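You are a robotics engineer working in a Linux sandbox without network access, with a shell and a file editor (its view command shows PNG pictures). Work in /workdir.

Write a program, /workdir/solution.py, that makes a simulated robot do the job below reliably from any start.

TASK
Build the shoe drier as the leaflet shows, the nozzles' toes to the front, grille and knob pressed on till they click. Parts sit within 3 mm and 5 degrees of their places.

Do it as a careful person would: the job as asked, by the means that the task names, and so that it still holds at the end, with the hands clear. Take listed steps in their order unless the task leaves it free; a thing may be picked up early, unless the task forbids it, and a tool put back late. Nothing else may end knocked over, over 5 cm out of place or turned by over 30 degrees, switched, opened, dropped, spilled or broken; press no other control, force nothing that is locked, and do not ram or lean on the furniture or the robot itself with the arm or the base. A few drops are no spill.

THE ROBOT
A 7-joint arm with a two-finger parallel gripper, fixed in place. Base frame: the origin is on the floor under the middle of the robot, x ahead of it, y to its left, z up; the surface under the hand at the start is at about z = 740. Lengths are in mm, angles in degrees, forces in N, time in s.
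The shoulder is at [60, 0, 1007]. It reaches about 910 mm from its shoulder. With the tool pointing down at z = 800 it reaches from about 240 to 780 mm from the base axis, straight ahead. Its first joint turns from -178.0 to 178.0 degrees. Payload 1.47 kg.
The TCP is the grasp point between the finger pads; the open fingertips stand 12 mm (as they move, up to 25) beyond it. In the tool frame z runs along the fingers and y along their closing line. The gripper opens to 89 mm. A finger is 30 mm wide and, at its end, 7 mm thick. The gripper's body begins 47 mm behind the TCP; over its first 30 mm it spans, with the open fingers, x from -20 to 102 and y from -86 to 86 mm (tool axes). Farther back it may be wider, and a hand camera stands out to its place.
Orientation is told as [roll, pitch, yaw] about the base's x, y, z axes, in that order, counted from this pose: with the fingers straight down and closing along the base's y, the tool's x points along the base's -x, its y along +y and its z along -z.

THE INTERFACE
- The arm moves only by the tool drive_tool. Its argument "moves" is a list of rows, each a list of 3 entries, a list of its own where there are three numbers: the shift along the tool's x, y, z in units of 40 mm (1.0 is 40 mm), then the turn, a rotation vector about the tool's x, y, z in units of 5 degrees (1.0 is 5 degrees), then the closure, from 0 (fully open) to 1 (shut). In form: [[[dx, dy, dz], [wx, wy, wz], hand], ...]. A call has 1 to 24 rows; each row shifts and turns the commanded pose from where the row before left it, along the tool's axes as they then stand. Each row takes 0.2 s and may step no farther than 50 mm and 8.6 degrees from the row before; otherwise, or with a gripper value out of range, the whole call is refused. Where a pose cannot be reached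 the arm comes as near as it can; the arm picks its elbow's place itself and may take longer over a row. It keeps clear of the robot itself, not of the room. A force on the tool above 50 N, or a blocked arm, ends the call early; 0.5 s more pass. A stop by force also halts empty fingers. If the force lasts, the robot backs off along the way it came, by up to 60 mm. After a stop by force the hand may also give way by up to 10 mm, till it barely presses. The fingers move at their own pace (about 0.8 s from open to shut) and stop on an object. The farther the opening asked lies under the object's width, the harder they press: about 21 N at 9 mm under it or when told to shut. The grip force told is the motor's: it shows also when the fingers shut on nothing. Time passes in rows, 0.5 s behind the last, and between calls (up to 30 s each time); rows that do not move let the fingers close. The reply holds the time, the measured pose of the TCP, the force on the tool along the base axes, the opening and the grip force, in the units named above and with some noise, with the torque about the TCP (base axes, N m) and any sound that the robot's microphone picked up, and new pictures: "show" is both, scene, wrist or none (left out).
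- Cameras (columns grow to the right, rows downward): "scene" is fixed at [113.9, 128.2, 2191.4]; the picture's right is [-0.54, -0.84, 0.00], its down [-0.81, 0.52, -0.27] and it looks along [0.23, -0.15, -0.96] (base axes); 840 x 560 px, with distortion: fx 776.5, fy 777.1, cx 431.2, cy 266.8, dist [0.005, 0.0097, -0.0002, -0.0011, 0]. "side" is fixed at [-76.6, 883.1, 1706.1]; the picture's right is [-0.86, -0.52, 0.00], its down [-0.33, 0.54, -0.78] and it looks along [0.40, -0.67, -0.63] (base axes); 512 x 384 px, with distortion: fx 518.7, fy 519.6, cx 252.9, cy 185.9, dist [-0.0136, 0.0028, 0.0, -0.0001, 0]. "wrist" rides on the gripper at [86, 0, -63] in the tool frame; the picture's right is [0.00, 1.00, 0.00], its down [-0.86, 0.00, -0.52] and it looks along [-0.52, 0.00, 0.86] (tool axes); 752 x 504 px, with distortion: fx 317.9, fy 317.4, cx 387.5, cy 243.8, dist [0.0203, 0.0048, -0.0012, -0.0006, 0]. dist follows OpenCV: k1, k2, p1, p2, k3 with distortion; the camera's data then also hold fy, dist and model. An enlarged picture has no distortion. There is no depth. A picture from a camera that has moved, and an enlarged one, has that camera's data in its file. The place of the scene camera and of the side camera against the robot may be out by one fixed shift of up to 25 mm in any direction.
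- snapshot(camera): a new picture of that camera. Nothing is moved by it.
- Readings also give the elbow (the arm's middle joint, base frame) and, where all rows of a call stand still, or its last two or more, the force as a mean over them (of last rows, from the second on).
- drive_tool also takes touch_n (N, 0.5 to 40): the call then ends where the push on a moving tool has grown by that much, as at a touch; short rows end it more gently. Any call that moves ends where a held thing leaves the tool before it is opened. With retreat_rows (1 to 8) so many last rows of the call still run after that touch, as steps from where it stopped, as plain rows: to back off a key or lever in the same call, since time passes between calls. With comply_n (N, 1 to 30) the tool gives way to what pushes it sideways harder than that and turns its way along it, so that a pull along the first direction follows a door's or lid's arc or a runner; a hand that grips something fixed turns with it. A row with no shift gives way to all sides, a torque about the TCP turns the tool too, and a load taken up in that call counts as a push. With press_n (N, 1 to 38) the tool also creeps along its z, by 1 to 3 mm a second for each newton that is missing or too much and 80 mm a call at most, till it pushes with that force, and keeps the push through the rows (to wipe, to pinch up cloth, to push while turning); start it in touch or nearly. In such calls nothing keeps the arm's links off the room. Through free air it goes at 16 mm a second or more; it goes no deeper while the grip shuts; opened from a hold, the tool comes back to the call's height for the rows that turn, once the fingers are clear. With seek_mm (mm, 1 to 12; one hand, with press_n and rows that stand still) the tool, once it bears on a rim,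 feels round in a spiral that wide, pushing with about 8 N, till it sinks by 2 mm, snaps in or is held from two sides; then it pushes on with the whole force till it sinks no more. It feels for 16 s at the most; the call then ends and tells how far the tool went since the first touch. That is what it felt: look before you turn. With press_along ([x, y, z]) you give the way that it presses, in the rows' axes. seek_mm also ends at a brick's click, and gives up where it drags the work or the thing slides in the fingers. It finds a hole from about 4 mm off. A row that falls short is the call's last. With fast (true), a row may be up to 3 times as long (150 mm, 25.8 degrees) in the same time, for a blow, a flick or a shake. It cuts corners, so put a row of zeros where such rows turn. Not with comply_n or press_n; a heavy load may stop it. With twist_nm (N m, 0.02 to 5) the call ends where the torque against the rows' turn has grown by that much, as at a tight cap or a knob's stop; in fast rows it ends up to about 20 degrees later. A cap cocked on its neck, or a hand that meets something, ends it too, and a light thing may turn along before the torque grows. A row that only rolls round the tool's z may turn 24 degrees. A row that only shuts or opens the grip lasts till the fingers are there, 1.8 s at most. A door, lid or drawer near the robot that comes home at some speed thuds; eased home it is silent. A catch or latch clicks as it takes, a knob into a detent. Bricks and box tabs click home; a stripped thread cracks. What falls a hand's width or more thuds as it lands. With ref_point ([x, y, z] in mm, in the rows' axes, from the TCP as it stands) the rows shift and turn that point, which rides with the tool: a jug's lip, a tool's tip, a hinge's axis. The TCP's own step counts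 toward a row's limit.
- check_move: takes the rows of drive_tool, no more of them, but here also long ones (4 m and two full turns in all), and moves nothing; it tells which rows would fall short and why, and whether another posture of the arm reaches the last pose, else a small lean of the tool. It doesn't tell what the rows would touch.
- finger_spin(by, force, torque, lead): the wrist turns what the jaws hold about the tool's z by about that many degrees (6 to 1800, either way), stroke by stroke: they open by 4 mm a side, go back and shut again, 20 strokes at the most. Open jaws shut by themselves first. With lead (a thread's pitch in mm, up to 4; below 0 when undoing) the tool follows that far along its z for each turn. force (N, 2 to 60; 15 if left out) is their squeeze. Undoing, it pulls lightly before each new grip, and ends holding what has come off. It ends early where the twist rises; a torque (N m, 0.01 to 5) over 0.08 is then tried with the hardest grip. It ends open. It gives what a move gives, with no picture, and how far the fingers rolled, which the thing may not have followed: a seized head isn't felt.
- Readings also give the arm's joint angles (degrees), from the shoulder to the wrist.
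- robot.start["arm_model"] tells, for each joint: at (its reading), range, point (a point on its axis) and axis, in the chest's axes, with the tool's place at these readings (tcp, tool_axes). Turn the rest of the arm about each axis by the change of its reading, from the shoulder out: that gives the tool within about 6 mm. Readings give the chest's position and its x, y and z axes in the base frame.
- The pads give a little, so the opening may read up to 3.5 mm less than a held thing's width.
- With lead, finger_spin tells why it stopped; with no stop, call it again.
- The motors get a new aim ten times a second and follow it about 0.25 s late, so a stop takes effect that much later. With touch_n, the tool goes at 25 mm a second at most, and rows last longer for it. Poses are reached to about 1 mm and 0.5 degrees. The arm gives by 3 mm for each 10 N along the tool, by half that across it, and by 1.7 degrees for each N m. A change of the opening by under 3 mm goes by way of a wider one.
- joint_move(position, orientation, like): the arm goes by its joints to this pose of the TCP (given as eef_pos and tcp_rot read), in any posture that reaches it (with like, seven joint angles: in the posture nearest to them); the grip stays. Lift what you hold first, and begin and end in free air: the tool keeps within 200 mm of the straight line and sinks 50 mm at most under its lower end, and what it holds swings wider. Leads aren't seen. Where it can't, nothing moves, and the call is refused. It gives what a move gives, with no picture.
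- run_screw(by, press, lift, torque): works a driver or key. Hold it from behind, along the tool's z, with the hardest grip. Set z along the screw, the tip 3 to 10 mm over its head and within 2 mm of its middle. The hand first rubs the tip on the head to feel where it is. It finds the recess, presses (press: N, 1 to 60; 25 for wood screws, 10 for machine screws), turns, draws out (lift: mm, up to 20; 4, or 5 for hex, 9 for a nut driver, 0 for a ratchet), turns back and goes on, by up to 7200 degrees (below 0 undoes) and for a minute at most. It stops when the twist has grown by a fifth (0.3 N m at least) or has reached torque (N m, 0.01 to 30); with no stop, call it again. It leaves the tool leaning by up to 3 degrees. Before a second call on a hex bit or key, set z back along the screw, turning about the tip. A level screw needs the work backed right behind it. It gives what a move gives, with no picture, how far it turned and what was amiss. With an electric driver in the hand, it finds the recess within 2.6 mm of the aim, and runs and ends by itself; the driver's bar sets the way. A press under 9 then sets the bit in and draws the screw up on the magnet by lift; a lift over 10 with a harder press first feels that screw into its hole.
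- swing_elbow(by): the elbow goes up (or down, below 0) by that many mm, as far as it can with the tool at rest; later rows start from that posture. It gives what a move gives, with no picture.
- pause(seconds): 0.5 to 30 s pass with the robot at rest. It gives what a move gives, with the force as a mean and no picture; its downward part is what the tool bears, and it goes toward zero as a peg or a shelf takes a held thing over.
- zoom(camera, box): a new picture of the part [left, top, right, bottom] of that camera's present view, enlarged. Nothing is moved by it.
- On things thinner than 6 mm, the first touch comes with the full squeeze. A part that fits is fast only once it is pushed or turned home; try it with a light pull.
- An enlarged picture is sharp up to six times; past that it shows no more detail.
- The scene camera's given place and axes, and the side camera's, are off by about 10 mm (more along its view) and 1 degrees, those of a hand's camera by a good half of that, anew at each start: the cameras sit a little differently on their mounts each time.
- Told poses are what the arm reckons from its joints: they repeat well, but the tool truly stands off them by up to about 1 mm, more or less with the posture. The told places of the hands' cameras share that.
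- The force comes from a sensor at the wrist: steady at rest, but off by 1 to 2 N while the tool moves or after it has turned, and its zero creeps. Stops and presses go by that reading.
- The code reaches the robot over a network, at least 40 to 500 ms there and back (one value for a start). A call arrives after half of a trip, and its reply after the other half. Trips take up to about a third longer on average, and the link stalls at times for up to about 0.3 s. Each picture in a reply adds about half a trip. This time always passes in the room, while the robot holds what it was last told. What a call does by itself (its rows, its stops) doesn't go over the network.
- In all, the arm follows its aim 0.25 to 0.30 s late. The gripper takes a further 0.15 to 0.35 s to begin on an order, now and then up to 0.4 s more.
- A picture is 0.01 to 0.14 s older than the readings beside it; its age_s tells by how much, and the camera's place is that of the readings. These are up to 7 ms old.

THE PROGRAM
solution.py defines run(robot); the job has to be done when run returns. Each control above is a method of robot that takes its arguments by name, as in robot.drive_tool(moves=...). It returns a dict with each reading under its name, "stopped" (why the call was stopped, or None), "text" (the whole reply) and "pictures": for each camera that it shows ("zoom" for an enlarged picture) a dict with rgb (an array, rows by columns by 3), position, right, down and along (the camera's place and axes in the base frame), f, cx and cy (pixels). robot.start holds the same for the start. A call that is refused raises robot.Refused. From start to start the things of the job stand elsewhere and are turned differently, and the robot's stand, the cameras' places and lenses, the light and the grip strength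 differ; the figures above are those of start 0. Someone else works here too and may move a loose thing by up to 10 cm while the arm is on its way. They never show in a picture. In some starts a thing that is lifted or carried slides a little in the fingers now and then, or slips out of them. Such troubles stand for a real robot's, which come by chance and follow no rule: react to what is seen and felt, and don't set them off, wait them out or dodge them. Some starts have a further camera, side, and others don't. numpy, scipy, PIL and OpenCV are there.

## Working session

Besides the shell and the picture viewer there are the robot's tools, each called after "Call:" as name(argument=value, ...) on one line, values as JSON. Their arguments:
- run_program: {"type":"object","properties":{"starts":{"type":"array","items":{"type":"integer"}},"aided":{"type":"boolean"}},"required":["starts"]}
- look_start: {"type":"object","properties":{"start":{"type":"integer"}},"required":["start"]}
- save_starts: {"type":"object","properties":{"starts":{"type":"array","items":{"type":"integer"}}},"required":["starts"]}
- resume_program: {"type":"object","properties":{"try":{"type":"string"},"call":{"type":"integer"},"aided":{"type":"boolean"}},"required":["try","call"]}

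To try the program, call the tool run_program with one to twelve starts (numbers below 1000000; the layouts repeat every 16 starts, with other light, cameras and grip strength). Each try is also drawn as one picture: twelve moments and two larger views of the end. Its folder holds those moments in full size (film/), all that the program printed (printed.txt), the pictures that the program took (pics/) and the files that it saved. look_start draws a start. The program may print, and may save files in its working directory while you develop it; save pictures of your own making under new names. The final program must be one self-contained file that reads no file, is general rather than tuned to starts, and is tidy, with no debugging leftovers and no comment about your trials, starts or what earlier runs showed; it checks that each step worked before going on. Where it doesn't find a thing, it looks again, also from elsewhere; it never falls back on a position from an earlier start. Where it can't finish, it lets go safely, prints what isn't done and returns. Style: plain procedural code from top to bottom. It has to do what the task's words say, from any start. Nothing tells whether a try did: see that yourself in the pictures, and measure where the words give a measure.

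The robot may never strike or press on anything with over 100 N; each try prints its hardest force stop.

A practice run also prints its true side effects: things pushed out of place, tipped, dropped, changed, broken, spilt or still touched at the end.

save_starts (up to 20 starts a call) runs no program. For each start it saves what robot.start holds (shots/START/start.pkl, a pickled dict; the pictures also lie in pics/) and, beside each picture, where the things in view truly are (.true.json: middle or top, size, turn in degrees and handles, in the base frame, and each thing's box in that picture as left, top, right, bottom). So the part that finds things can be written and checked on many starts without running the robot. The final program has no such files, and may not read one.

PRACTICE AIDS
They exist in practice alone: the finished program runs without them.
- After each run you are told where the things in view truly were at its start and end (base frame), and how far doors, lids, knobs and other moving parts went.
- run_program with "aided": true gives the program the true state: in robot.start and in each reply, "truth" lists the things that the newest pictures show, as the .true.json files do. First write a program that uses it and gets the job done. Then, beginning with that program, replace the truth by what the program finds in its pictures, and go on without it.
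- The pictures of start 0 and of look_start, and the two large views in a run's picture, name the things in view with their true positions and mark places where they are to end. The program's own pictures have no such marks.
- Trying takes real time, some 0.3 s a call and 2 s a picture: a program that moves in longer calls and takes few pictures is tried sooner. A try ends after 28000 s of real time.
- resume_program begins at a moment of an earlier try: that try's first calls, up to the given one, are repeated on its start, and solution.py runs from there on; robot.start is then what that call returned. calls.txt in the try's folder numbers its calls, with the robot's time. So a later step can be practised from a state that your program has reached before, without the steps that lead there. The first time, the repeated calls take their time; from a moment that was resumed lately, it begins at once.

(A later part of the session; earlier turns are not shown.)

```bash
cd /workdir && cat src/a_geom.py src/b_model.py src/c_arm.py
```

```text
"""Build the shoe drier in the leaflet's order, by sight and by touch.

The hand camera finds the drier's base, is calibrated on it, and then finds the loose parts by fitting
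their shapes to its pictures. For each seat in turn a part is measured from close by, taken, measured again
in the fingers, lowered until it bears, and checked in its seat. A part that can't go there in one move is
set down on the mat on the way; one that has been moved or has slipped out is looked for again.

Lengths are in mm, angles in degrees and forces in N; a pose is a 4 x 4 matrix.
"""
import itertools
import re

import cv2
import numpy as np
from numpy.linalg import inv, norm
from scipy.optimize import least_squares
from scipy.spatial import KDTree
from scipy.spatial.transform import Rotation


# ---------------------------------------------------------------- poses

def shift(x, y, z):
    pose = np.eye(4)
    pose[:3, 3] = x, y, z
    return pose


def turn(axes, angles):
    pose = np.eye(4)
    pose[:3, :3] = Rotation.from_euler(axes, angles, degrees=True).as_matrix()
    return pose


def spin(vector):
    pose = np.eye(4)
    pose[:3, :3] = Rotation.from_rotvec(vector, degrees=True).as_matrix()
    return pose


def spin_of(pose):
    return Rotation.from_matrix(pose[..., :3, :3]).as_rotvec(degrees=True)


def moved_to(pose, point):
    return shift(*(point - pose[:3, 3])) @ pose


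def close(a, b, mm, degrees):
    change = inv(a) @ b
    return (norm(change[..., :3, 3], axis=-1) < mm) & (norm(spin_of(change), axis=-1) < degrees)


def apply(pose, points):
    return np.asarray(points, float) @ pose[:3, :3].T + pose[:3, 3]


def unit(vectors):
    return vectors / np.maximum(norm(vectors, axis=-1, keepdims=True), 1e-9)


def heading(vector):
    return np.degrees(np.arctan2(vector[..., 1], vector[..., 0]))


def wrapped(angle):
    return (angle + 180) % 360 - 180


def angle_between(a, b):
    return np.degrees(np.arccos(np.clip(unit(a) @ unit(b), -1, 1)))


def swing(a, b):
    """The shortest turn that takes direction a to direction b."""
    return spin(unit(np.cross(a, b)) * angle_between(a, b))


def grid(*axes):
    return np.stack(np.meshgrid(*axes, indexing="ij"), -1).astype(float)


# ---------------------------------------------------------------- solids

# A solid's form lists the groups of axes in which it is round.
BOX, ROUND, EGG = ([0], [1], [2]), ([0, 1], [2]), ([0, 1, 2],)


def solid(form, pose, half, bore=0):
    return {"form": form, "pose": pose, "half": np.array(half, float), "bore": bore}


def cylinder(radius, low, high, bore=0, at=(0, 0)):
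    return solid(ROUND, shift(*at, (low + high) / 2), (radius, radius, (high - low) / 2), bore)


def block(xs, ys, zs):
    ends = np.array([xs, ys, zs], float)
    return solid(BOX, shift(*ends.mean(1)), np.ptp(ends, axis=1) / 2)


def placed(pose, solids):
    return [dict(body, pose=pose @ body["pose"]) for body in solids]


def local(body, points):
    return (points - body["pose"][:3, 3]) @ body["pose"][:3, :3]


def distance(solids, points, within=1e4):
    """Distance of each point from the nearest solid (negative inside), up to `within`."""
    nearest = np.full(points.shape[:-1], float(within))
    flat = points.reshape(-1, 3)
    low, high = flat.min(0, initial=1e6) - within, flat.max(0, initial=-1e6) + within
    for body in solids:
        middle, extent = body["pose"][:3, 3], np.abs(body["pose"][:3, :3]) @ body["half"]
        if (middle + extent < low).any() or (middle - extent > high).any():
            continue
        q, half = local(body, points), body["half"]
        if body["form"] == EGG:
            scale = norm(q / half, axis=-1) + 1e-9
            gap = scale * (scale - 1) / (norm(q / half ** 2, axis=-1) + 1e-9)
        else:
            gaps = np.array([norm(q[..., axes], axis=-1) - half[axes[0]] for axes in body["form"]])
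            if body["bore"]:
                gaps[0] = np.maximum(gaps[0], body["bore"] - half[0] - gaps[0])
            gap = norm(np.maximum(gaps, 0), axis=0) + np.minimum(gaps.max(0), 0)
        nearest = np.minimum(nearest, gap)
    return nearest


def passage(start, way):
    """Where lines enter and leave the unit ball."""
    a, b = (way * way).sum(-1) + 1e-12, (start * way).sum(-1)
    root = np.sqrt(np.maximum(b * b - a * ((start * start).sum(-1) - 1), 0))
    return (-b - root) / a, (-b + root) / a


def crossing(body, points, ends):
    """Where the lines from the points to their ends enter and leave a solid, its bore included."""
    start, half = local(body, points), body["half"] - 0.2
    way = local(body, ends) - start
    spans = np.array([passage(start[..., axes] / half[axes], way[..., axes] / half[axes])
                      for axes in body["form"]])
    return np.maximum(spans[:, 0].max(0), 0), np.minimum(spans[:, 1].min(0), 1)


def hidden(solids, points, eye):
    """Which of the points the solids hide from the eye."""
    covered = np.zeros(len(points), bool)
    for body in solids:
        first, last = crossing(body, points, eye)
        through = last > first
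        if body["bore"]:
            start, end = (local(body, at)[..., :2] / (body["bore"] + 0.2) for at in (points, eye))
            enter, leave = passage(start, end - start)
            through &= (first < enter) | (last > leave)
        covered |= through
    return covered


# An edge is an array of points, each paired with a second one a little farther along it.

def circle(radius, height, at=(0, 0)):
    angles = np.linspace(0, 2 * np.pi, int(np.clip(3 * radius, 6, 48)), endpoint=False)
    angles = angles[:, None] + [0, 0.01]
    return np.stack([at[0] + radius * np.cos(angles), at[1] + radius * np.sin(angles),
                     np.full(angles.shape, height)], -1)


def line(a, b, step=3):
    a, b = np.array(a, float), np.array(b, float)
    count = int(np.clip(norm(b - a) / step, 2, 30))
    along = (np.arange(count)[:, None] + [0.5, 0.55]) / count
    return a + along[..., None] * (b - a)


def edges_of(body, eye):
    """The creases of a solid, and its contour as seen from the eye."""
    half, eye = body["half"], local(body, eye)
    if body["form"] == BOX:
        corners = np.array(list(itertools.product((-1, 1), repeat=3)))
        edges = [line(a * half, b * half) for a, b in itertools.combinations(corners, 2)
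                 if (a != b).sum() == 1]
    elif body["form"] == ROUND:
        edges = [circle(radius, z) for radius in (half[0], body["bore"]) if radius
                 for z in (-half[2], half[2])]
        if norm(eye[:2]) > half[0]:
            aside = np.arccos(half[0] / norm(eye[:2]))
            for angle in np.arctan2(eye[1], eye[0]) + np.array([-aside, aside]):
                x, y = half[0] * np.cos(angle), half[0] * np.sin(angle)
                edges.append(line((x, y, -half[2]), (x, y, half[2])))
    else:
        near = min(1 / norm(eye / half), 0.9)
        rim = circle(20 * np.sqrt(1 - near ** 2), 20 * near) / 20
        edges = [apply(swing(np.array([0, 0, 1.0]), eye / half), rim) * half]
    return apply(body["pose"], np.concatenate(edges))


def skin(solids, step):
    """Points spread over the surfaces of the solids."""
    points = []
    for body in solids:
        cube = grid(*[np.linspace(-1, 1, int(np.ceil(2 * half / step)) + 1) for half in body["half"]])
        cube = cube[np.abs(cube).max(-1) == 1]
        for axes in body["form"]:
            cube[:, axes] = unit(cube[:, axes]) * np.abs(cube[:, axes]).max(1, keepdims=True)
        cube *= body["half"]
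        points.append(apply(body["pose"], cube[norm(cube[:, :2], axis=1) >= body["bore"]]))
    return np.concatenate(points)


# ---------------------------------------------------------------- the kit and the bench

UP = np.array([0, 0, 1.0])

# A part's frame lies in the middle of its foot with z up; a nozzle's toe points along x.
# The base's frame has x to its back and y to its left.
PLUG = [cylinder(15.25, 3.5, 15), cylinder(13.25, 0, 3.5)]
HEAD = shift(12.15, 0, 49.1) @ turn("y", -21.1)
RIBS = [np.array([x + side, y, 13.4 * np.sqrt(1 - ((x + side) / 38) ** 2) - 0.12 * abs(y)])
        for x in (-12.8, -4.9, 3.3, 11.8, 20.1) for side in (-1.1, 1.1) for y in (-4, 0, 4)]
SPIGOTS = [(x, y) for x in (45, -45) for y in (110, -110)]
SOCKETS = [(-36, 46), (-36, -46)]
SHAFT, WELL = (-46, 0), (42, 0)

SHAPES = {
    "base": [block((-85, 85), (-150, 150), (0, 45)), cylinder(2.5, 45, 57, at=SHAFT)]
    + [cylinder(20.4, 45, 53, at=at) for at in SPIGOTS]
    + [cylinder(15.2, 53, 69, at=at) for at in SPIGOTS]
    + [cylinder(14.8, 45, 59, 11.5, at) for at in SOCKETS]
    + [block((18.5, 65.5), (side * 32, side * 34.5), (45, 51)) for side in (-1, 1)]
    + [block((42 + side * 21, 42 + side * 23.5), (-32, 32), (45, 51)) for side in (-1, 1)],
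    "filter": [block((-19.6, 19.6), (-30.6, 30.6), (0.4, 17.6))],
    "grille": [block((-27.1, 27.1), (-38.1, 38.1), (0, 24))],
    "cartridge": [cylinder(10.7, 1.4, 43.7)],
    "knob": [cylinder(14.8, 0.8, 17.2)],
    "collar": [cylinder(27, 0, 16, 21)],
    "air tube": [cylinder(18, 0, 85, 15.85)],
    "riser": [cylinder(18, 15, 65, 15.85), *PLUG],
    "nozzle": [cylinder(18, 15, 39), solid(EGG, HEAD, (38.1, 18.9, 13.05)), *PLUG],
}

# Edges that show on a part besides those of its solids.
MARKS = {
    "base": [circle(12, 71, at) for at in SPIGOTS] + [circle(11.4, 59, at) for at in SOCKETS],
    "filter": [line((-16, y, 18.1), (16, y, 18.1), 10) for y in np.arange(-27, 28, 2)],
    "grille": [line((-23, y + side, 24), (23, y + side, 24), 15)
               for y in np.linspace(-32.6, 32.6, 10) for side in (-1.7, 1.7)]
    + [side * line((24, 35, 0), corner) for corner in ((-24, 35, 0), (24, -35, 0)) for side in (-1, 1)],
    "cartridge": [circle(1.2, 43.8)],
    "knob": [circle(3, 0.7)],
    "riser": [circle(12.85, 17.5)],
    "nozzle": [apply(HEAD, [[point, point + (0, 0.1, 0)] for point in RIBS])],
}


def seat(kind, at, height, depth, yaw=0):
    """Where a part belongs on the base, and how far it slides in or on to get there."""
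    return {"kind": kind, "pose": shift(*at, height) @ turn("z", yaw), "depth": depth}


# The leaflet's steps in their order. The risers go on the two back tubes.
SEATS = ([seat("filter", WELL, 45, 6), seat("grille", WELL, 45, 18)]
         + [seat("cartridge", at, 45, 14) for at in SOCKETS] + [seat("knob", SHAFT, 45, 12)]
         + [seat("collar", at, 45, 26) for at in SPIGOTS]
         + [seat("air tube", at, 53, 18) for at in SPIGOTS]
         + [seat("riser", at, 123, 15) for at in SPIGOTS[:2]]
         + [seat("nozzle", at, 123, 15, 180) for at in SPIGOTS[2:]]
         + [seat("nozzle", at, 173, 15, 180) for at in SPIGOTS[:2]])
CLICKING = ("grille", "knob")

# The bench, in the frame of the base.
HOLDERS = [(x, y) for x in (-23.5, -138.5) for y in (-225, -335)]
MAT = block((-226, 116), (-409, 409), (-10, 0))
TABLE = [block((-254, 530), (-600, 488), (-60, -10)), block((-254, 124), (-600, 600), (-60, -10))]
SHELF = block((133, 560), (496, 1400), (-750, 1200))
BENCH = [MAT, *TABLE, SHELF] + [cylinder(21, 0, 16, 16.3, at) for at in HOLDERS]

# The leaflet's frame lies in the middle of its lower edge, with x up the page.
LEAFLET = [block((0, 305), (-212, 212), (-6, 2))]


# ---------------------------------------------------------------- the hand

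FULL_WIDTH = 89
POINTING_DOWN = np.diag([-1.0, 1, -1, 1])
CAMERA = shift(86, 0, -63) @ turn("y", -31.1) @ turn("z", 90)

# The hand may cover the foot of the picture. This is that strip, in the camera's frame.
HOOD = [block((-40, 40), (13.5, 30), (19, 20))]


def fingertip(width):
    """How far the fingertips stand beyond the TCP; they swing on links 55 mm long."""
    return np.sqrt(55 ** 2 - (width / 2 - 9) ** 2) - 29.7


def finger_solids(width):
    """The two fingers in the tool's frame, six solids each, the pad first."""
    tip, y = fingertip(width), width / 2
    lean = np.degrees(np.arcsin((y - 9) / 55))
    finger = [block((-15.5, 15.5), (y, y + 7), (tip - 40, tip)),
              block((-15.5, 15.5), (y + 2, y + 12), (tip - 40, tip - 17)),
              block((-17, 17), (y + 3, y + 19), (tip - 54, tip - 38)),
              block((-15, 15), (y + 10, y + 30), (tip - 69, tip - 47)),
              block((-15, 15), (y + 20, 0.73 * y + 54), (tip - 80, tip - 58)),
              solid(BOX, shift(0, 28, -83) @ turn("x", -lean) @ shift(0, 0, 22), (17, 16, 26))]
    return finger + placed(turn("z", 180), finger)


def body_solids():
    """The gripper's body, the camera and its bracket."""
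    return [block((-20, 29), (-38, 38), (-85, -46)), block((-20, 20), (-50, 50), (-85, -66)),
            block((-38, 38), (-50, 50), (-150, -85)), block((-57, -38), (-14, 14), (-150, -81)),
            solid(BOX, CAMERA @ shift(0, 0, -10), (24, 22, 16)),
            solid(BOX, shift(62, 0, -112) @ turn("y", 42), (8, 12, 45))]


# ---------------------------------------------------------------- the arm

WRIST_REACH = 640


def arm_at(cell, joints):
    """The joints' points and axes and the tool's pose, for each row of joint angles."""
    model, count = cell["arm"], len(joints)
    frame = np.tile(cell["chest"], (count, 1, 1))
    points, axes = np.zeros((2, count, 7, 3))
    for i in range(7):
        point, axis = np.array(model["point"][i]), unit(np.array(model["axis"][i]))
        points[:, i] = frame[:, :3, :3] @ point + frame[:, :3, 3]
        axes[:, i] = frame[:, :3, :3] @ axis
        step = np.tile(np.eye(4), (count, 1, 1))
        step[:, :3, :3] = Rotation.from_rotvec(
            np.outer(joints[:, i] - model["at"][i], axis), degrees=True).as_matrix()
        step[:, :3, 3] = point - step[:, :3, :3] @ point
        frame = frame @ step
    tool = shift(*model["tcp"])
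    tool[:3, :3] = Rotation.from_matrix(np.transpose(model["tool_axes"])).as_matrix()
    return points, axes, frame @ tool


def postures(cell, poses, reach=WRIST_REACH):
    """Elbow-up joint angles for each pose, and whether they reach it with some room to spare."""
    poses = np.array(poses)
    shoulder = apply(cell["chest"], cell["arm"]["point"][0])
    low, high = np.transpose(cell["arm"]["range"])
    along, across = poses[:, :3, 2], poses[:, :3, 0]
    level = across + (along - UP) * across[:, 2:] / np.maximum(1 - along[:, 2:], 0.1)
    joints = np.tile([0, 10, 0, 100, 0, 70, 0.0], (len(poses), 1))
    joints[:, 0] = heading(poses[:, :3, 3] - 200 * along - shoulder)
    joints[:, 6] = wrapped(joints[:, 0] - heading(level))
    for _ in range(18):
        points, axes, tool = arm_at(cell, joints)
        twist = np.radians(spin_of(poses[:, :3, :3] @ tool[:, :3, :3].transpose(0, 2, 1)))
        miss = np.hstack([poses[:, :3, 3] - tool[:, :3, 3], 200 * twist])
        rates = np.concatenate([np.cross(axes, tool[:, None, :3, 3] - points), 200 * axes], -1)
        step = (rates @ np.linalg.solve(rates.transpose(0, 2, 1) @ rates + 100 * np.eye(6),
                                        miss[..., None]))[..., 0]
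        joints += np.degrees(step) / np.maximum(np.abs(step).max(1, keepdims=True) / 0.3, 1)
    wrist = points[:, 5] - shoulder
    reached = ((norm(miss, axis=1) < 1) & (joints > low + 3).all(1) & (joints < high - 3).all(1)
               & (np.abs(joints[:, 2::2]) < (70, 100, 160)).all(1)
               & (joints[:, 1] > -50) & (np.abs(joints[:, 5]) > 10)
               & (norm(wrist, axis=1) < reach) & (norm(wrist[:, :2], axis=1) > 140))
    return joints, reached


def arm_balls(cell, joints):
    """Centres of balls, 50 mm in radius, that cover the forearm and the wrist."""
    points, axes, tool = arm_at(cell, np.atleast_2d(joints))
    balls = [tool[:, :3, 3] - back * tool[:, :3, 2] for back in (180, 220, 250)]
    balls += [points[:, 5] - back * axes[:, 4] + side * axes[:, 5]
              for back in (0, 60, 120) for side in (-45, 0, 45)]
    balls += [points[:, 5] - back * axes[:, 4] for back in (180, 240, 300)]
    return np.stack(balls, 1)


def obstacles(cell, but=()):
    """The solids of all that is on the bench, but for the held part and those named."""
    solids = (placed(cell["base"], BENCH + placed(cell["leaflet"], LEAFLET))
              + placed(cell["base"], SHAPES["base"]))
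    for part in cell["parts"]:
        if not any(part is other for other in (*but, cell["held"])):
            solids += placed(part["pose"], SHAPES[part["kind"]])
    return solids


def swept(poses, points):
    poses = np.array(poses)
    return points @ poses[:, :3, :3].transpose(0, 2, 1) + poses[:, None, :3, 3]


def note(cell, reply):
    """Take in a reply: the tool's pose and what was heard."""
    cell["reply"] = reply
    cell["tool"] = shift(*(reply["eef_pos"] + cell["bias"])) @ turn("xyz", reply["tcp_rot"]) @ POINTING_DOWN
    # A catch snaps or clicks as it takes, and pops as it comes undone.
    for sound in re.findall("snap|click|pop", str(reply.get("heard"))):
        cell["clicked"] = sound != "pop"
    return reply


def between(a, b, share):
    pose = a @ spin(share * spin_of(inv(a) @ b))
    return moved_to(pose, a[:3, 3] + share * (b[:3, 3] - a[:3, 3]))


def drive(cell, poses, step=40, **options):
    """Move through the poses. True if the tool got to the last of them."""
    track = [cell["tool"]]
    for pose in poses:
        start = track[-1]
        change = inv(start) @ pose
        count = int(max(norm(change[:3, 3]) / step, norm(spin_of(change)) / 8)) + 1
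        track += [between(start, pose, (i + 1) / count) for i in range(count)]
    # A short last row brings the tool in gently and exactly.
    last = norm(track[-1][:3, 3] - track[-2][:3, 3])
    if last > 6:
        track.insert(-1, between(track[-2], track[-1], 1 - 2.5 / last))
    closure = 1 - cell["width"] / FULL_WIDTH
    changes = [inv(a) @ b for a, b in zip(track, track[1:])]
    rows = [[(c[:3, 3] / 40).tolist(), (spin_of(c) / 5).tolist(), closure] for c in changes]
    for first in range(0, len(rows), 24):
        if note(cell, cell["robot"].drive_tool(moves=rows[first:first + 24], **options))["stopped"]:
            return False
        if not close(cell["tool"], track[min(first + 24, len(rows))], 6, 4):
            return False
    return True


def stand(cell, rows=1, **options):
    row = [[0, 0, 0], [0, 0, 0], 1 - cell["width"] / FULL_WIDTH]
    return note(cell, cell["robot"].drive_tool(moves=[row] * rows, **options))


def set_width(cell, width):
    cell["width"] = float(np.clip(width, 0, FULL_WIDTH))
    return stand(cell)["width"]


def raised(cell, pose, height):
    """The pose lifted to a height, and drawn in as far as the arm needs to reach it."""
    pose = shift(0, 0, max(height - pose[2, 3], 0)) @ pose
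    outward = unit(pose[:3, 3] * (1, 1, 0)) * np.sign(norm(pose[:2, 3]) - 480)
    options = [shift(*(-back * outward)) @ pose for back in range(0, 200, 20)]
    joints, reached = postures(cell, options)
    return options[reached.argmax()], joints[reached.argmax()]


def route(cell, goal):
    """The lowest way to the goal that passes well over everything: its first pose and its postures; or None."""
    outline = skin(finger_solids(cell["width"]) + body_solids(), 14)
    if cell["held"]:
        outline = np.vstack([outline, apply(cell["grip"], skin(SHAPES[cell["held"]["kind"]], 10))])
    solids, start = obstacles(cell), cell["tool"]
    room = distance(solids, swept([start, goal], outline), 30).min(1)
    for level in range(105, 420, 25):
        ends = []
        for pose in (start, goal):
            hang = pose[2, 3] - apply(pose, outline)[:, 2].min()
            ends.append(raised(cell, pose, cell["base"][2, 3] + level + hang))
        (up, first), (over, last) = ends
        joints = np.linspace(first, last, 25)
        arc = arm_at(cell, joints)[2]
        legs = [[between(a, b, share) for share in np.linspace(0, 1, 9)]
                for a, b in ((start, up), (goal, over))]
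        if (all(distance(solids, swept(leg, outline), 30).min() > min(gap - 2, 6)
                for leg, gap in zip(legs, room))
                and distance(solids, swept(arc, outline), 30).min() > 18
                and distance(solids, arm_balls(cell, joints), 80).min() > 60):
            return up, first, last
    return None


def swing_arm(cell, joints):
    """Go to a posture by the joints; if the robot declines that, by rows along the same path."""
    arc = arm_at(cell, np.linspace(cell["reply"]["joint angles"], joints, 12))[2]
    angles = Rotation.from_matrix((arc[-1] @ POINTING_DOWN)[:3, :3]).as_euler("xyz", degrees=True)
    try:
        return not note(cell, cell["robot"].joint_move(
            position=arc[-1, :3, 3].tolist(), orientation=angles.tolist(), like=joints.tolist()))["stopped"]
    except cell["robot"].Refused:
        trace("STOPPED refused")
        return drive(cell, arc[1:])


def travel(cell, goal):
    """Go up, over and down to the goal. True if the tool got there."""
    way = route(cell, goal)
    if way is None:
        trace("NO ROUTE")
        return False
    up, first, last = way
    # Short stages keep the arm on the path that was checked.
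    stages = np.linspace(first, last, int(np.abs(last - first)[:6].max() / 55) + 2)[1:]
    if not (drive(cell, [up]) and all(swing_arm(cell, joints) for joints in stages)):
        return False
    return drive(cell, [goal]) or not cell["reply"]["stopped"] and drive(cell, [goal], step=10)
```

```bash
cd /workdir && cat src/d_sight.py
```

```text
# ---------------------------------------------------------------- pictures

BINS = 12

# Ranges of hue, saturation and brightness.
COLOURS = {
    "knob": ((-15, 10), (0.35, 1), (0.08, 2)),
    "cartridge": ((100, 170), (0.22, 1), (0.04, 2)),
    "riser": ((34, 55), (0.55, 1), (0.08, 2)),
    "collar": ((208, 235), (0.3, 1), (0.08, 2)),
    "filter": ((5, 27), (0.1, 1), (0.25, 2)),
    "air tube": ((0, 360), (0, 0.22), (0.05, 0.78)),
    "grille": ((0, 360), (0, 0.3), (0, 0.3)),
    "nozzle": ((0, 360), (0, 0.3), (0, 0.3)),
    "leaflet": ((0, 360), (0, 0.18), (0.4, 2)),
}


def project(view, points):
    """Pixels of points; those behind the camera fall far outside the picture."""
    q = local(view, points)
    return view["centre"] + view["f"] * q[..., :2] / np.maximum(q[..., 2:], 1)


def in_picture(view, pixels, border=3):
    return ((pixels >= border) & (pixels < np.array(view["image"].shape[1::-1]) - 1 - border)).all(-1)


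def pixel_index(view, pixels):
    rows, columns = view["image"].shape[:2]
    return (np.clip(pixels[..., 1] + 0.5, 0, rows - 1).astype(int),
            np.clip(pixels[..., 0] + 0.5, 0, columns - 1).astype(int))


def take_view(cell, point=None, radius=None):
    """A picture from the hand: all that it sees, or enlarged round a point."""
    lens = cell["robot"].start["pictures"]["wrist"]
    size = np.array(lens["rgb"].shape[1::-1])
    middle, half = size / 2, size / 2
    if point is not None:
        q = apply(inv(cell["tool"] @ CAMERA), point)
        half = size * np.clip(lens["f"] * radius / max(q[2], 1) / size[1], 0.1, 0.5)
        middle = np.clip([lens["cx"], lens["cy"]] + lens["f"] * q[:2] / max(q[2], 1), half, size - half)
    box = np.round([*(middle - half), *(middle + half)]).astype(int).tolist()
    picture = cell["robot"].zoom(camera="wrist", box=box)["pictures"]["zoom"]
    view = as_view(cell, picture, cell["reply"]["width"])
    # The tool's readings are kept in step with the places told for its camera.
    tool = view["told"] @ inv(CAMERA)
    cell["bias"] += 0.2 * (tool - cell["tool"])[:3, 3]
    cell["tool"] = tool
    return view


def colour_masks(image):
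    """For each kind of thing, the pixels that have its colour."""
    hsv, masks = cv2.cvtColor(image / 255, cv2.COLOR_RGB2HSV), {}
    for kind, ranges in COLOURS.items():
        low, high = np.float32(ranges).T
        above = hsv - low
        above[..., 0] %= 360
        masks[kind] = cv2.inRange(above, np.zeros(3), np.float64(high - low)) > 0
    return masks


def as_view(cell, picture, width):
    """A picture made ready for fitting: its camera, its edges, its colours and what the hand hides."""
    told = shift(*picture["position"])
    told[:3, :3] = Rotation.from_matrix(
        np.transpose([picture["right"], picture["down"], picture["along"]])).as_matrix()
    image = cv2.GaussianBlur(np.float32(picture["rgb"] / cell["white"]), (0, 0), 0.8)
    slopes = np.array([cv2.Sobel(image, -1, *order) / 8 for order in ((1, 0), (0, 1))])
    slopes = np.take_along_axis(slopes, norm(slopes, axis=0).argmax(-1)[None, ..., None], -1)[..., 0]
    # The least slope that counts as an edge grows with the grain and the brightness.
    faint = 2.5 * np.percentile(norm(slopes, axis=0), 35) + 0.008 * image.max(-1) + 0.15
    across, down = np.clip(100 * slopes / faint, -20000, 20000).astype(np.int16)
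    edge = cv2.Canny(across, down, 100, 180, L2gradient=True) > 0
    facing = np.arctan2(slopes[1], slopes[0]) / np.pi * BINS
    # For each direction, the distance to the nearest edge that faces it, in quarter pixels.
    gaps = []
    for i in range(BINS):
        alike = edge & (np.abs((facing - i + BINS / 2) % BINS - BINS / 2) < 1.3)
        gaps.append(np.minimum(4 * cv2.distanceTransform(np.uint8(~alike), cv2.DIST_L2, 3), 255))
    pose = told @ cell["mount"]
    return {"told": told, "pose": pose, "f": picture["f"],
            "centre": np.array([picture["cx"], picture["cy"]]) - 0.5,
            "image": image, "faint": faint, "gaps": np.uint8(gaps), "colours": colour_masks(image),
            "fingers": placed(told @ inv(CAMERA), finger_solids(width)) + placed(pose, HOOD)}


def viewpoint(cell, target, eye):
    """A tool pose that puts the camera at or near the eye, looking at the target; or None."""
    easy = 430 * unit(target * (1, 1, 0)) + (0, 0, max(eye[2], cell["base"][2, 3] + 380))
    outline = skin(finger_solids(FULL_WIDTH) + body_solids(), 20)
    solids = obstacles(cell)
    for share in np.linspace(0, 1, 6):
        at = eye + share * (easy - eye)
        poses = [shift(*at) @ swing(-UP, target - at) @ turn("z", roll) @ POINTING_DOWN @ inv(CAMERA)
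                 for roll in range(0, 360, 15)]
        joints, reached = postures(cell, poses)
        reached &= distance(solids, swept(poses, outline), 50).min(1) > 40
        reached &= distance(solids, arm_balls(cell, joints), 100).min(1) > 80
        effort = norm(spin_of(inv(cell["tool"]) @ poses), axis=1) + 0.6 * np.abs(joints[:, 6])
        if reached.any():
            return poses[np.where(reached, effort, np.inf).argmin()]
    return None


def look(cell, target, eye, radius=None):
    """Go and look at the target. Gives a list: the view, if the camera got there."""
    pose = viewpoint(cell, target, eye)
    if pose is None or not travel(cell, pose):
        return []
    return [take_view(cell, target if radius else None, radius)]


# ---------------------------------------------------------------- fitting shapes to pictures

SKINS = {kind: np.vstack([skin(solids, 9), (0, 0, 0)]) for kind, solids in SHAPES.items()}
HEIGHTS = {kind: points[:, 2].max() for kind, points in SKINS.items()}


def middle_of(kind, pose):
    return apply(pose, (0, 0, HEIGHTS[kind] / 2))


def nudged(pose, pivot, change):
    """The pose after a shift and a turn (six numbers) in the pivot's frame."""
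    return pivot @ shift(*change[:3]) @ spin(change[3:]) @ inv(pivot) @ pose


def pixel_rates(view, points, pivot):
    """How the points' pixels move with each of the six numbers of a nudge."""
    axes = pivot[:3, :3].T[:, None]
    moves = np.concatenate([np.broadcast_to(axes, (3, len(points), 3)),
                            np.radians(np.cross(axes, points - pivot[:3, 3]))])
    return (project(view, points + 0.01 * moves) - project(view, points)) / 0.01


def in_sight(edges, view, solids):
    """The edge points that the solids don't hide, with their pixels and normals."""
    pixels = project(view, edges)
    keep = in_picture(view, pixels[:, 0]) & ~hidden(solids, edges[:, 0], view["pose"][:3, 3])
    normals = unit(pixels[keep, 1] - pixels[keep, 0]) @ [[0, 1], [-1, 0]]
    return edges[keep, 0], pixels[keep, 0], normals


def visible_edges(kind, pose, view, others=()):
    """The edge points of a part that the view should show, with their pixels and normals."""
    solids, eye = placed(pose, SHAPES[kind]), view["pose"][:3, 3]
    # Fine marks run together from afar or at a glancing angle.
    face = pose @ (HEAD if kind == "nozzle" else shift(0, 0, HEIGHTS[kind]))
    blurred = (kind in ("filter", "cartridge") and pixels_per_mm(view, pose[:3, 3]) < 1.4
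               or kind != "base" and 70 < angle_between(eye - face[:3, 3], face[:3, 2]) < 110)
    edges = [apply(pose, np.concatenate(MARKS[kind]))] if kind in MARKS and not blurred else []
    for body in solids if kind != "base" else []:
        # Edges hardly show where two solids of a part meet, nor where a shoulder is seen against the part.
        own, rest = edges_of(body, eye), [other for other in solids if other is not body]
        clear = distance(rest, own[:, 0], 4) > 2.6
        if body is solids[0] and rest:
            behind = placed(pose, PLUG + [cylinder(15.25, 14, 39)] * (kind == "nozzle"))
            clear &= ~hidden(behind, own[:, 0], 2 * own[:, 0] - eye) | (local(body, own[:, 0])[:, 2] > 0)
        edges.append(own[clear])
    return in_sight(np.concatenate(edges), view, [*solids, *others])


def in_the_way(kind, pose, view, others):
    """The fingers and other solids that come near the line of sight to a part."""
    sight = np.linspace(middle_of(kind, pose), view["pose"][:3, 3], 30)
    size = norm(np.ptp(SKINS[kind], axis=0)) / 2 + 10
    return [body for body in view["fingers"] + list(others) if distance([body], sight, size).min() < size]


def edge_gaps(view, pixels, normals):
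    """Distance in pixels to the nearest edge that runs the same way."""
    facing = np.round(heading(normals) / 180 * BINS).astype(int) % BINS
    return view["gaps"][(facing, *pixel_index(view, pixels))] / np.float32(4)


def edge_offsets(view, pixels, normals, reach):
    """How far along each normal the likeliest edge lies, and how clear it is (0: there is none)."""
    steps = np.arange(-np.ceil(reach) - 1, np.ceil(reach) + 1.1, 0.5)
    profile = 0
    for aside in (-1.2, 0, 1.2):
        at = pixels + aside * normals @ [[0, 1], [-1, 0]]
        at = np.float32(at[:, None] + steps[:, None] * normals[:, None])
        profile += cv2.remap(view["image"], at, None, cv2.INTER_CUBIC, borderMode=cv2.BORDER_REPLICATE) / 3
    slope = np.abs(profile[:, 2:] - profile[:, :-2]).max(-1) / view["faint"][pixel_index(view, pixels)][:, None]
    before, peak, after, steps = slope[:, :-2], slope[:, 1:-1], slope[:, 2:], steps[2:-2]
    clear = ((peak >= before) & (peak > after) & (peak > 1)) * peak / (peak + 5)
    best = np.arange(len(pixels)), (clear * np.exp(-(steps / reach) ** 2)).argmax(1)
    fine = 0.25 * (before - after)[best] / np.minimum((before - 2 * peak + after)[best], -1e-6)
    return np.where(clear[best] > 0, steps[best[1]] + fine, 0), clear[best]


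def pixels_per_mm(view, point):
    return view["f"] / max(local(view, point)[2], 1)


def search(kind, pose, views, spread, axes=np.eye(4), others=()):
    """The pose, within about `spread` along and about the axes, whose edges lie best on the pictures'."""
    spread, draws = np.array(spread, float), np.random.default_rng(0)
    blockers = [in_the_way(kind, pose, view, others) for view in views]
    for scale in (1, 0.7, 0.45, 0.3, 0.18, 0.1):
        pivot = moved_to(axes, middle_of(kind, pose))
        changes = draws.normal(size=(400, 6)) * spread * scale * draws.uniform(0.2, 1, (400, 1))
        changes[0] = 0
        scores = np.zeros(len(changes))
        for view, solids in zip(views, blockers):
            points, pixels, normals = visible_edges(kind, pose, view, solids)
            gaps = edge_gaps(view, pixels + np.tensordot(changes, pixel_rates(view, points, pivot), 1), normals)
            slack = max(0.4 * spread[:3].max() * scale * pixels_per_mm(view, pivot[:3, 3]), 1)
            scores += (1 / (1 + (gaps / slack) ** 2)).sum(1)
        pose = nudged(pose, pivot, changes[scores.argmax()])
    return pose


def refine(kind, pose, views, spread, axes=np.eye(4), others=(), reaches=(3, 2, 1.5)):
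    """Settle the pose on the nearest edges, to a fraction of a pixel."""
    blockers = [in_the_way(kind, pose, view, others) for view in views]
    stiffness, total = 1 / np.maximum(spread, 1e-4) ** 2, np.zeros(6)
    for reach in reaches:
        pivot = moved_to(axes, middle_of(kind, pose))
        rows = [np.zeros((0, 8))]
        for view, solids in zip(views, blockers):
            points, pixels, normals = visible_edges(kind, pose, view, solids)
            if len(points):
                rates = (pixel_rates(view, points, pivot) * normals).sum(-1).T
                rows.append(np.column_stack([rates, *edge_offsets(view, pixels, normals, reach)]))
        rows = np.concatenate(rows)
        rates, offsets, change = rows[:, :6], rows[:, 6], np.zeros(6)
        for _ in range(6):
            weighed = rates.T * rows[:, 7] / (1 + (3 * (offsets - rates @ change) / reach) ** 2) ** 1.5
            change = np.linalg.solve(weighed @ rates + np.diag(stiffness), weighed @ offsets - stiffness * total)
        pose, total = nudged(pose, pivot, change), total + change
    return pose


def edge_match(kind, pose, views, others=()):
    """The share of the expected edge points that the views do show, and how many were expected."""
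    hits = [np.zeros(0)]
    for view in views:
        _, pixels, normals = visible_edges(kind, pose, view, in_the_way(kind, pose, view, others))
        slack = max(1.2, 0.7 * pixels_per_mm(view, middle_of(kind, pose)))
        hits.append(edge_gaps(view, pixels, normals) <= slack)
    hits = np.concatenate(hits)
    return hits.sum() / max(len(hits), 1), len(hits)


# ---------------------------------------------------------------- the base and the camera's mount

# The rough height of the mat on the table, and that of the spigots' tops over the base's foot.
MAT_LEVEL, SPIGOT_TOPS = 750, 71


def spot_base(view, level):
    """The pose of the base, which stands at about that level, from its six dark openings; or None."""
    xs = np.arange(-600, 600, 3)
    plane = grid(xs + view["pose"][0, 3], xs + view["pose"][1, 3], [level + SPIGOT_TOPS])[:, :, 0]
    flat = cv2.remap(view["image"].min(-1), np.float32(project(view, plane)), None, cv2.INTER_LINEAR)
    ring = np.abs(norm(grid(range(-7, 8), range(-7, 8)), axis=-1) - 6.5) < 0.5
    around, inside = cv2.erode(flat, np.uint8(ring)), cv2.blur(flat, (3, 3))
    holes = cv2.blur(cv2.dilate(np.maximum(around - inside, 0) / (around + 30), np.ones((4, 4))), (3, 3))
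    best = 0, None
    for yaw in range(0, 360, 2):
        offsets = np.round(apply(turn("z", yaw), [(*at, 0) for at in SPIGOTS + SOCKETS])[:, :2] / 3)
        score = sum(np.roll(holes, -cells.astype(int), (0, 1)) for cells in offsets)
        if score.max() > best[0]:
            best = score.max(), shift(*plane.reshape(-1, 3)[score.argmax()] - SPIGOT_TOPS * UP) @ turn("z", yaw)
    return base_in(view, best[1], (5, 5, 12, 0, 0, 2)) if best[0] > 0.8 else None


def base_in(view, pose, spread):
    """The base's exact pose near a rough one, or None if the view doesn't bear it out."""
    for scale in (1, 0.3):
        pose = search("base", pose, [view], np.multiply(spread, scale))
    pose = refine("base", pose, [view], (5, 5, 5, 1, 1, 2), reaches=(4, 3, 2, 1.5))
    share, count = edge_match("base", pose, [view])
    return pose if share > 0.7 and count > 110 else None


def find_base(cell):
    """Look down from over the bench, in one direction after another, till the base shows."""
    facing = heading(cell["tool"][:3, 3])
    for aside in (0, -35, 35, -70, 70):
        angle = float(wrapped(facing + aside))
        pose = turn("z", angle) @ shift(450, 0, 1130) @ turn("z", 180) @ POINTING_DOWN @ turn("y", 25)
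        swing_arm(cell, postures(cell, [pose])[0][0])
        base = spot_base(take_view(cell), MAT_LEVEL)
        if base is not None:
            cell["base"] = shift(*base[:3, 3]) @ turn("z", heading(base[:3, 0]))
            return True
    return False


def calibrate(cell):
    """Find the camera's true mount, the colour of the light and the base's exact pose together."""
    target, sightings = apply(cell["base"], (0, 0, 60)), []
    facing = heading(target) + 180
    for yaw, tilt, away in ((0, 31, 330), (60, 5, 300), (120, -5, 310),
                            (0, -5, 270), (-60, 25, 350), (-120, -5, 310)):
        camera = turn("z", facing + yaw) @ POINTING_DOWN @ turn("y", tilt) @ CAMERA
        pose = moved_to(camera, target - away * camera[:3, 2]) @ inv(CAMERA)
        if travel(cell, raised(cell, pose, 0)[0]):
            view = take_view(cell, target, 150)
            seen = spot_base(view, cell["base"][2, 3])
            if seen is not None:
                sightings.append((view, seen))
    if len(sightings) < 4:
        return False
    marks = np.concatenate(MARKS["base"])[::6, 0]

    def unpack(values):
        return shift(*values[:3]) @ spin(values[3:6]), cell["base"] @ shift(*values[6:9]) @ turn("z", values[9])

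    def misses(values):
        mount, base = unpack(values)
        return np.ravel([project(dict(view, pose=view["told"] @ mount), apply(base, marks))
                         - project(view, apply(seen, marks)) for view, seen in sightings])

    result = least_squares(misses, np.zeros(10), loss="soft_l1", f_scale=0.5)
    if np.median(np.abs(result.fun)) > 0.8:
        return False
    cell["mount"], cell["base"] = unpack(result.x)
    lid = grid(np.linspace(-8, 8, 3), np.linspace(-120, 120, 25), [45]).reshape(-1, 3)
    shades = np.concatenate([view["image"][pixel_index(view, project(view, apply(seen, lid)))]
                             for view, seen in sightings]) * cell["white"]
    shades = shades[shades.max(1) <= max(235, np.percentile(shades.max(1), 15))]
    cell["white"] = np.median(shades / shades.mean(1, keepdims=True), axis=0)
    return True


def bench_views(cell, aside, height):
    """Views of the whole bench, each taken that far aside from what it shows."""
    stops = [(-150, y) for y in (-420, -210, 0, 210, 420)] + [(50, y) for y in (380, 210, 0, -210, -420)]
    return [view for x, y in stops
            for view in look(cell, *apply(cell["base"], [(0.7 * x, y, 0), (x, y + aside, height)]))]


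def views_round(cell, point, spread, height, radius=None):
    """Views of a point from three sides."""
    eyes = [point + apply(turn("z", heading(point) + angle), (spread, 0, height)) for angle in (180, 70, -70)]
    return [view for eye in eyes for view in look(cell, point, eye, radius)]
```

```bash
cd /workdir && cat src/e_find.py
```

```text
# ---------------------------------------------------------------- finding the loose parts

KIT = {"knob": 1, "cartridge": 2, "riser": 2, "collar": 4, "filter": 1, "air tube": 4, "grille": 1, "nozzle": 4}

# The least turn about its z after which a part looks the same; the others are round.
PERIODS = {"filter": 180, "grille": 180, "nozzle": 360}
TWO_ENDED = ("collar", "air tube")


def ranked(pairs):
    """Pairs of a score and a pose, the best first."""
    return sorted(pairs, key=lambda pair: -pair[0])


def coloured(kind, view, pixels):
    return view["colours"][kind][pixel_index(view, pixels)]


def colour_match(kind, pose, views, others=()):
    """The share of a part at this pose that has the right colour in the views."""
    points, hits = apply(pose, SKINS[kind]), [np.zeros(0)]
    for view in views:
        pixels = project(view, points)
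        keep = in_picture(view, pixels) & ~hidden(in_the_way(kind, pose, view, others), points, view["pose"][:3, 3])
        hits.append(coloured(kind, view, pixels[keep]))
    hits = np.concatenate(hits)
    return hits.sum() / max(len(hits), 1)


def likeness(kind, pose, views, others=()):
    """How well the views bear out a part at this pose, from 0 to 1."""
    share, count = edge_match(kind, pose, views, others)
    # Colour is no guide in a single view, nor for an upright grille, which shows what is under it.
    if len(views) > 1 and not (kind == "grille" and pose[2, 2] > 0.9):
        share *= min(colour_match(kind, pose, views, others) / 0.55, 1)
    return share * min(count / 30, 1)


def tilts_of(kind, stance):
    """Turns that bring a part into a stance: standing, lying, or leaning on something at any angle."""
    if stance == "standing":
        return [np.eye(4)]
    if stance == "leaning":
        return [turn("zx", (side, slope)) for slope in range(25, 90 if kind in TWO_ENDED else 180, 25)
                for side in np.arange(0, PERIODS.get(kind, 1), 28 / np.sin(np.radians(slope)))]
    if kind == "nozzle":
        # It rests on either side, rolled a little by the weight of its toe, or on its ribs.
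        return [swing(np.array(up), UP) for up in ((0.18, -1, -0.04), (0.18, 1, -0.04), (0.4, 0, -0.92))]
    return ([turn("x", 90)] + [turn("y", 90)] * (kind in PERIODS)
            + [turn("x", 180)] * (kind not in (*TWO_ENDED, "cartridge")))


def attitudes(kind, stance, step):
    """Poses of a part in a stance, with its middle over the origin and its lowest point level with it."""
    poses = []
    for tilt in tilts_of(kind, stance):
        pose = tilt @ shift(0, 0, -HEIGHTS[kind] / 2)
        pose = shift(0, 0, -apply(pose, SKINS[kind])[:, 2].min()) @ pose
        period = PERIODS.get(kind, 1) if abs(tilt[2, 2]) > 0.99 else 360
        if kind in TWO_ENDED and stance == "lying":
            period = 180
        poses += [turn("z", yaw) @ pose for yaw in range(0, period, step)]
    return poses


def on_ground(cell, spots):
    """The points of the table, the mat or the base's lid at these places on the bench."""
    points = apply(cell["base"], np.insert(spots, 2, -10, axis=-1))
    for frame, body in ((cell["base"], MAT), (cell["base"], SHAPES["base"][0])):
        body, = placed(frame, [body])
        over = (np.abs(local(body, points)) < body["half"])[..., :2].all(-1)
        points[over, 2] = body["pose"][2, 3] + body["half"][2]
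    return points


def best_views(views, point, others, count):
    """The nearest views in which the space round the point is in sight."""
    probes = point + np.array([[0, 0, 20], [25, 0, 20], [-25, 0, 20], [0, 25, 20], [0, -25, 20], [0, 0, 70]])
    costs = []
    for view in views:
        eye = view["pose"][:3, 3]
        seen = in_picture(view, project(view, probes)) & ~hidden(view["fingers"] + others, probes, eye)
        costs.append(norm(eye - point) + 600 * (1 - seen.mean()) if seen.mean() > 0.4 else np.inf)
    return [views[i] for i in np.argsort(costs)[:count] if np.isfinite(costs[i])]


def tiles_in(cell, views):
    """The bench in squares: for each, points on the ground and the views that show it best."""
    tiles, square = [], grid(*[np.arange(-22, 23, 4)] * 2).reshape(-1, 2)
    for spot in grid(range(-235, 250, 48), range(-552, 553, 48)).reshape(-1, 2):
        points = on_ground(cell, spot + square)
        seen = best_views(views, points.mean(0), placed(cell["base"], SHAPES["base"][:1]), 3)
        if len(seen) > 1:
            tiles.append((points, seen))
    return tiles


def guesses(kind, poses, tiles, count):
    """The likeliest few of the poses, each at its best place, for every tile that shows the part's colour."""
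    found = []
    for points, views in tiles:
        middle, scored = points.mean(0), []
        for pose in poses:
            sample = points[:, None] + apply(pose, SKINS[kind][::len(SKINS[kind]) // 16])
            tint = np.mean([coloured(kind, view, project(view, sample)) for view in views], (0, 2))
            if tint.max() < 0.2:
                break
            places, scores = points[tint > 0.4], []
            if len(places):
                for view in views:
                    edges, _, normals = visible_edges(kind, shift(*middle) @ pose, view)
                    gaps = edge_gaps(view, project(view, places[:, None] - middle + edges), normals)
                    scores.append(1 / (1 + (gaps / (2.5 * pixels_per_mm(view, middle))) ** 2))
                scores = np.hstack(scores + [np.zeros((len(places), 5))]).mean(1)
                scores *= np.minimum(tint[tint > 0.4] + 0.3, 1)
                scored.append((scores.max(), shift(*places[scores.argmax()]) @ pose))
        found += ranked(scored)[:count]
    return [pose for score, pose in ranked(found) if score > 0.4]


def fitted(kind, pose, views, others, reach=3):
    """The best fit near a resting pose, with its likeness: level, or leaning if that is clearly better."""
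    best = -1, pose
    for lean in (0, 14, 10, 5):
        spread = reach, reach, 0.3 * lean, lean, lean, 8
        fit = refine(kind, search(kind, best[1], views, spread, others=others), views, spread, others=others)
        score = likeness(kind, fit, views, others) - 0.06 * (lean > 0) - 0.06 * (fit[2, 2] < -0.5)
        if score > best[0]:
            best = score, fit
        if best[0] > 0.8:
            break
    return best


def overlaps(cell, kind, pose):
    """Whether a part at this pose would share its room with something known."""
    filled = [dict(body, bore=0) for part in cell["parts"] for body in placed(part["pose"], SHAPES[part["kind"]])]
    points = apply(pose, SKINS[kind])
    behind = placed(cell["base"] @ cell["leaflet"], [block((0, 305), (-205, 205), (-200, 0))])
    return ((distance(filled, points, 5) < 1) | (distance(obstacles(cell) + behind, points, 5) < -4)).mean() > 0.12


def missing(cell, kind):
    return KIT[kind] - sum(part["kind"] == kind for part in cell["parts"])


def empty_seats(cell):
    return sorted(set(range(len(SEATS))) - {part["place"] for part in cell["parts"]})


def seat_pose(cell, place):
    return cell["base"] @ SEATS[place]["pose"]


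def find_in_seat(cell, views):
    """Add a part that was lost from sight at the next seat, if it is in there after all."""
    for place in empty_seats(cell)[:1]:
        kind, goal = SEATS[place]["kind"], seat_pose(cell, place)
        near, others = best_views(views, middle_of(kind, goal), [], 4), obstacles(cell)
        if missing(cell, kind) and len(near) > 1:
            score, pose = ranked(fitted(kind, goal @ turn("z", yaw), near, others, 2)
                                 for yaw in range(0, PERIODS.get(kind, 1), 20))[0]
            trace("in seat", kind, score)
            if score > 0.55 and pose[2, 3] > goal[2, 3] - 3:
                cell["parts"].append({"kind": kind, "pose": pose, "place": None})


def stray_tiles(cell, kind, views):
    """The few places that show the part's colour where no known part accounts for it, as tiles with depth."""
    points = on_ground(cell, grid(range(-260, 270, 6), range(-580, 581, 6)).reshape(-1, 2))
    points = np.concatenate([points + height * UP for height in (12, 26, 40)])
    points = points[distance(obstacles(cell), points, 6) > 5]
    seen, tinted = np.zeros((2, len(points)))
    for view in views:
        known = np.zeros(view["image"].shape[:2], np.uint8)
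        outlines = [apply(part["pose"], SKINS[part["kind"]]) for part in cell["parts"]]
        for outline in outlines + [skin([body], 30) for body in view["fingers"]]:
            if local(view, outline)[:, 2].min() > 5:
                cv2.fillConvexPoly(known, cv2.convexHull(np.int32(project(view, outline))), 1)
        pixels = project(view, points)
        free = in_picture(view, pixels) & (cv2.dilate(known, np.ones((5, 5)))[pixel_index(view, pixels)] == 0)
        free &= ~hidden(placed(cell["base"], SHAPES["base"][:1]), points, view["pose"][:3, 3])
        seen += free
        tinted += free & coloured(kind, view, pixels)
    points, tiles = points[(tinted > 1) & (tinted > 0.7 * seen)], []
    while len(points) > 5 and len(tiles) < 4:
        blob = points[max(KDTree(points).query_ball_point(points, 35), key=len)].mean(0)
        points = points[norm(points - blob, axis=1) > 45]
        square = on_ground(cell, apply(inv(cell["base"]), blob)[:2] + grid(*[range(-20, 21, 5)] * 2).reshape(-1, 2))
        tiles.append((np.concatenate([square + height * UP for height in (0, 8, 16, 24)]),
                      best_views(views, square.mean(0), obstacles(cell), 3)))
        trace("stray", kind, blob, len(points), len(tiles[-1][1]))
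    return [tile for tile in tiles if len(tile[1]) > 1]


def find_parts(cell, views, least=0.5):
    """Add the parts that are not known yet, as far as the views show them with at least that likeness."""
    tiles, fits = tiles_in(cell, views), {kind: [] for kind in KIT}
    for stance, enough in (("standing", 0.68), ("lying", 0.6), ("leaning", least)):
        for kind in KIT:
            if not missing(cell, kind):
                continue
            others, tried = obstacles(cell), []
            if stance == "leaning":
                starts = guesses(kind, attitudes(kind, stance, 24), stray_tiles(cell, kind, views), 4)
            else:
                starts = guesses(kind, attitudes(kind, stance, 15), tiles, 1)
            for pose in starts:
                middle = middle_of(kind, pose)
                if stance == "leaning" or (len(tried) < missing(cell, kind) + 4 and not overlaps(cell, kind, pose)
                                           and all(norm(middle - other) > 12 for other in tried)):
                    tried.append(middle)
                    fits[kind].append(fitted(kind, pose, best_views(views, middle, [], 4), others))
            for score, pose in ranked(fits[kind]):
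                trace("fit", kind, stance, round(score, 2), overlaps(cell, kind, pose), middle_of(kind, pose), pose[2, :3])
                if score > enough and missing(cell, kind) and not overlaps(cell, kind, pose):
                    cell["parts"].append({"kind": kind, "pose": pose, "place": None})


def find_leaflet(cell, views):
    """Fit the leaflet behind the mat: pale just inside its outline and not just outside."""
    inside = ([(8, y, 0) for y in range(-200, 201, 40)]
              + [(x, y, 0) for x in range(10, 100, 20) for y in (-205, 205)])
    outside = np.array(inside) + [(-12, 0, 0) if x == 8 else (0, 10 * np.sign(y), 0) for x, y, _ in inside]
    poses = np.array([shift(x, y, -10) @ lean for lean in [turn("yz", (-58, yaw)) for yaw in range(-8, 9)]
                      for x in range(135, 190, 4) for y in range(-160, 161, 4)])
    points, scores = swept(cell["base"] @ poses, np.vstack([inside, outside])), 0
    for view in views:
        pixels = project(view, points)
        scores += (coloured("leaflet", view, pixels) & in_picture(view, pixels)) @ np.repeat([1, -1], len(inside))
    cell["leaflet"] = poses[scores.argmax()]
```

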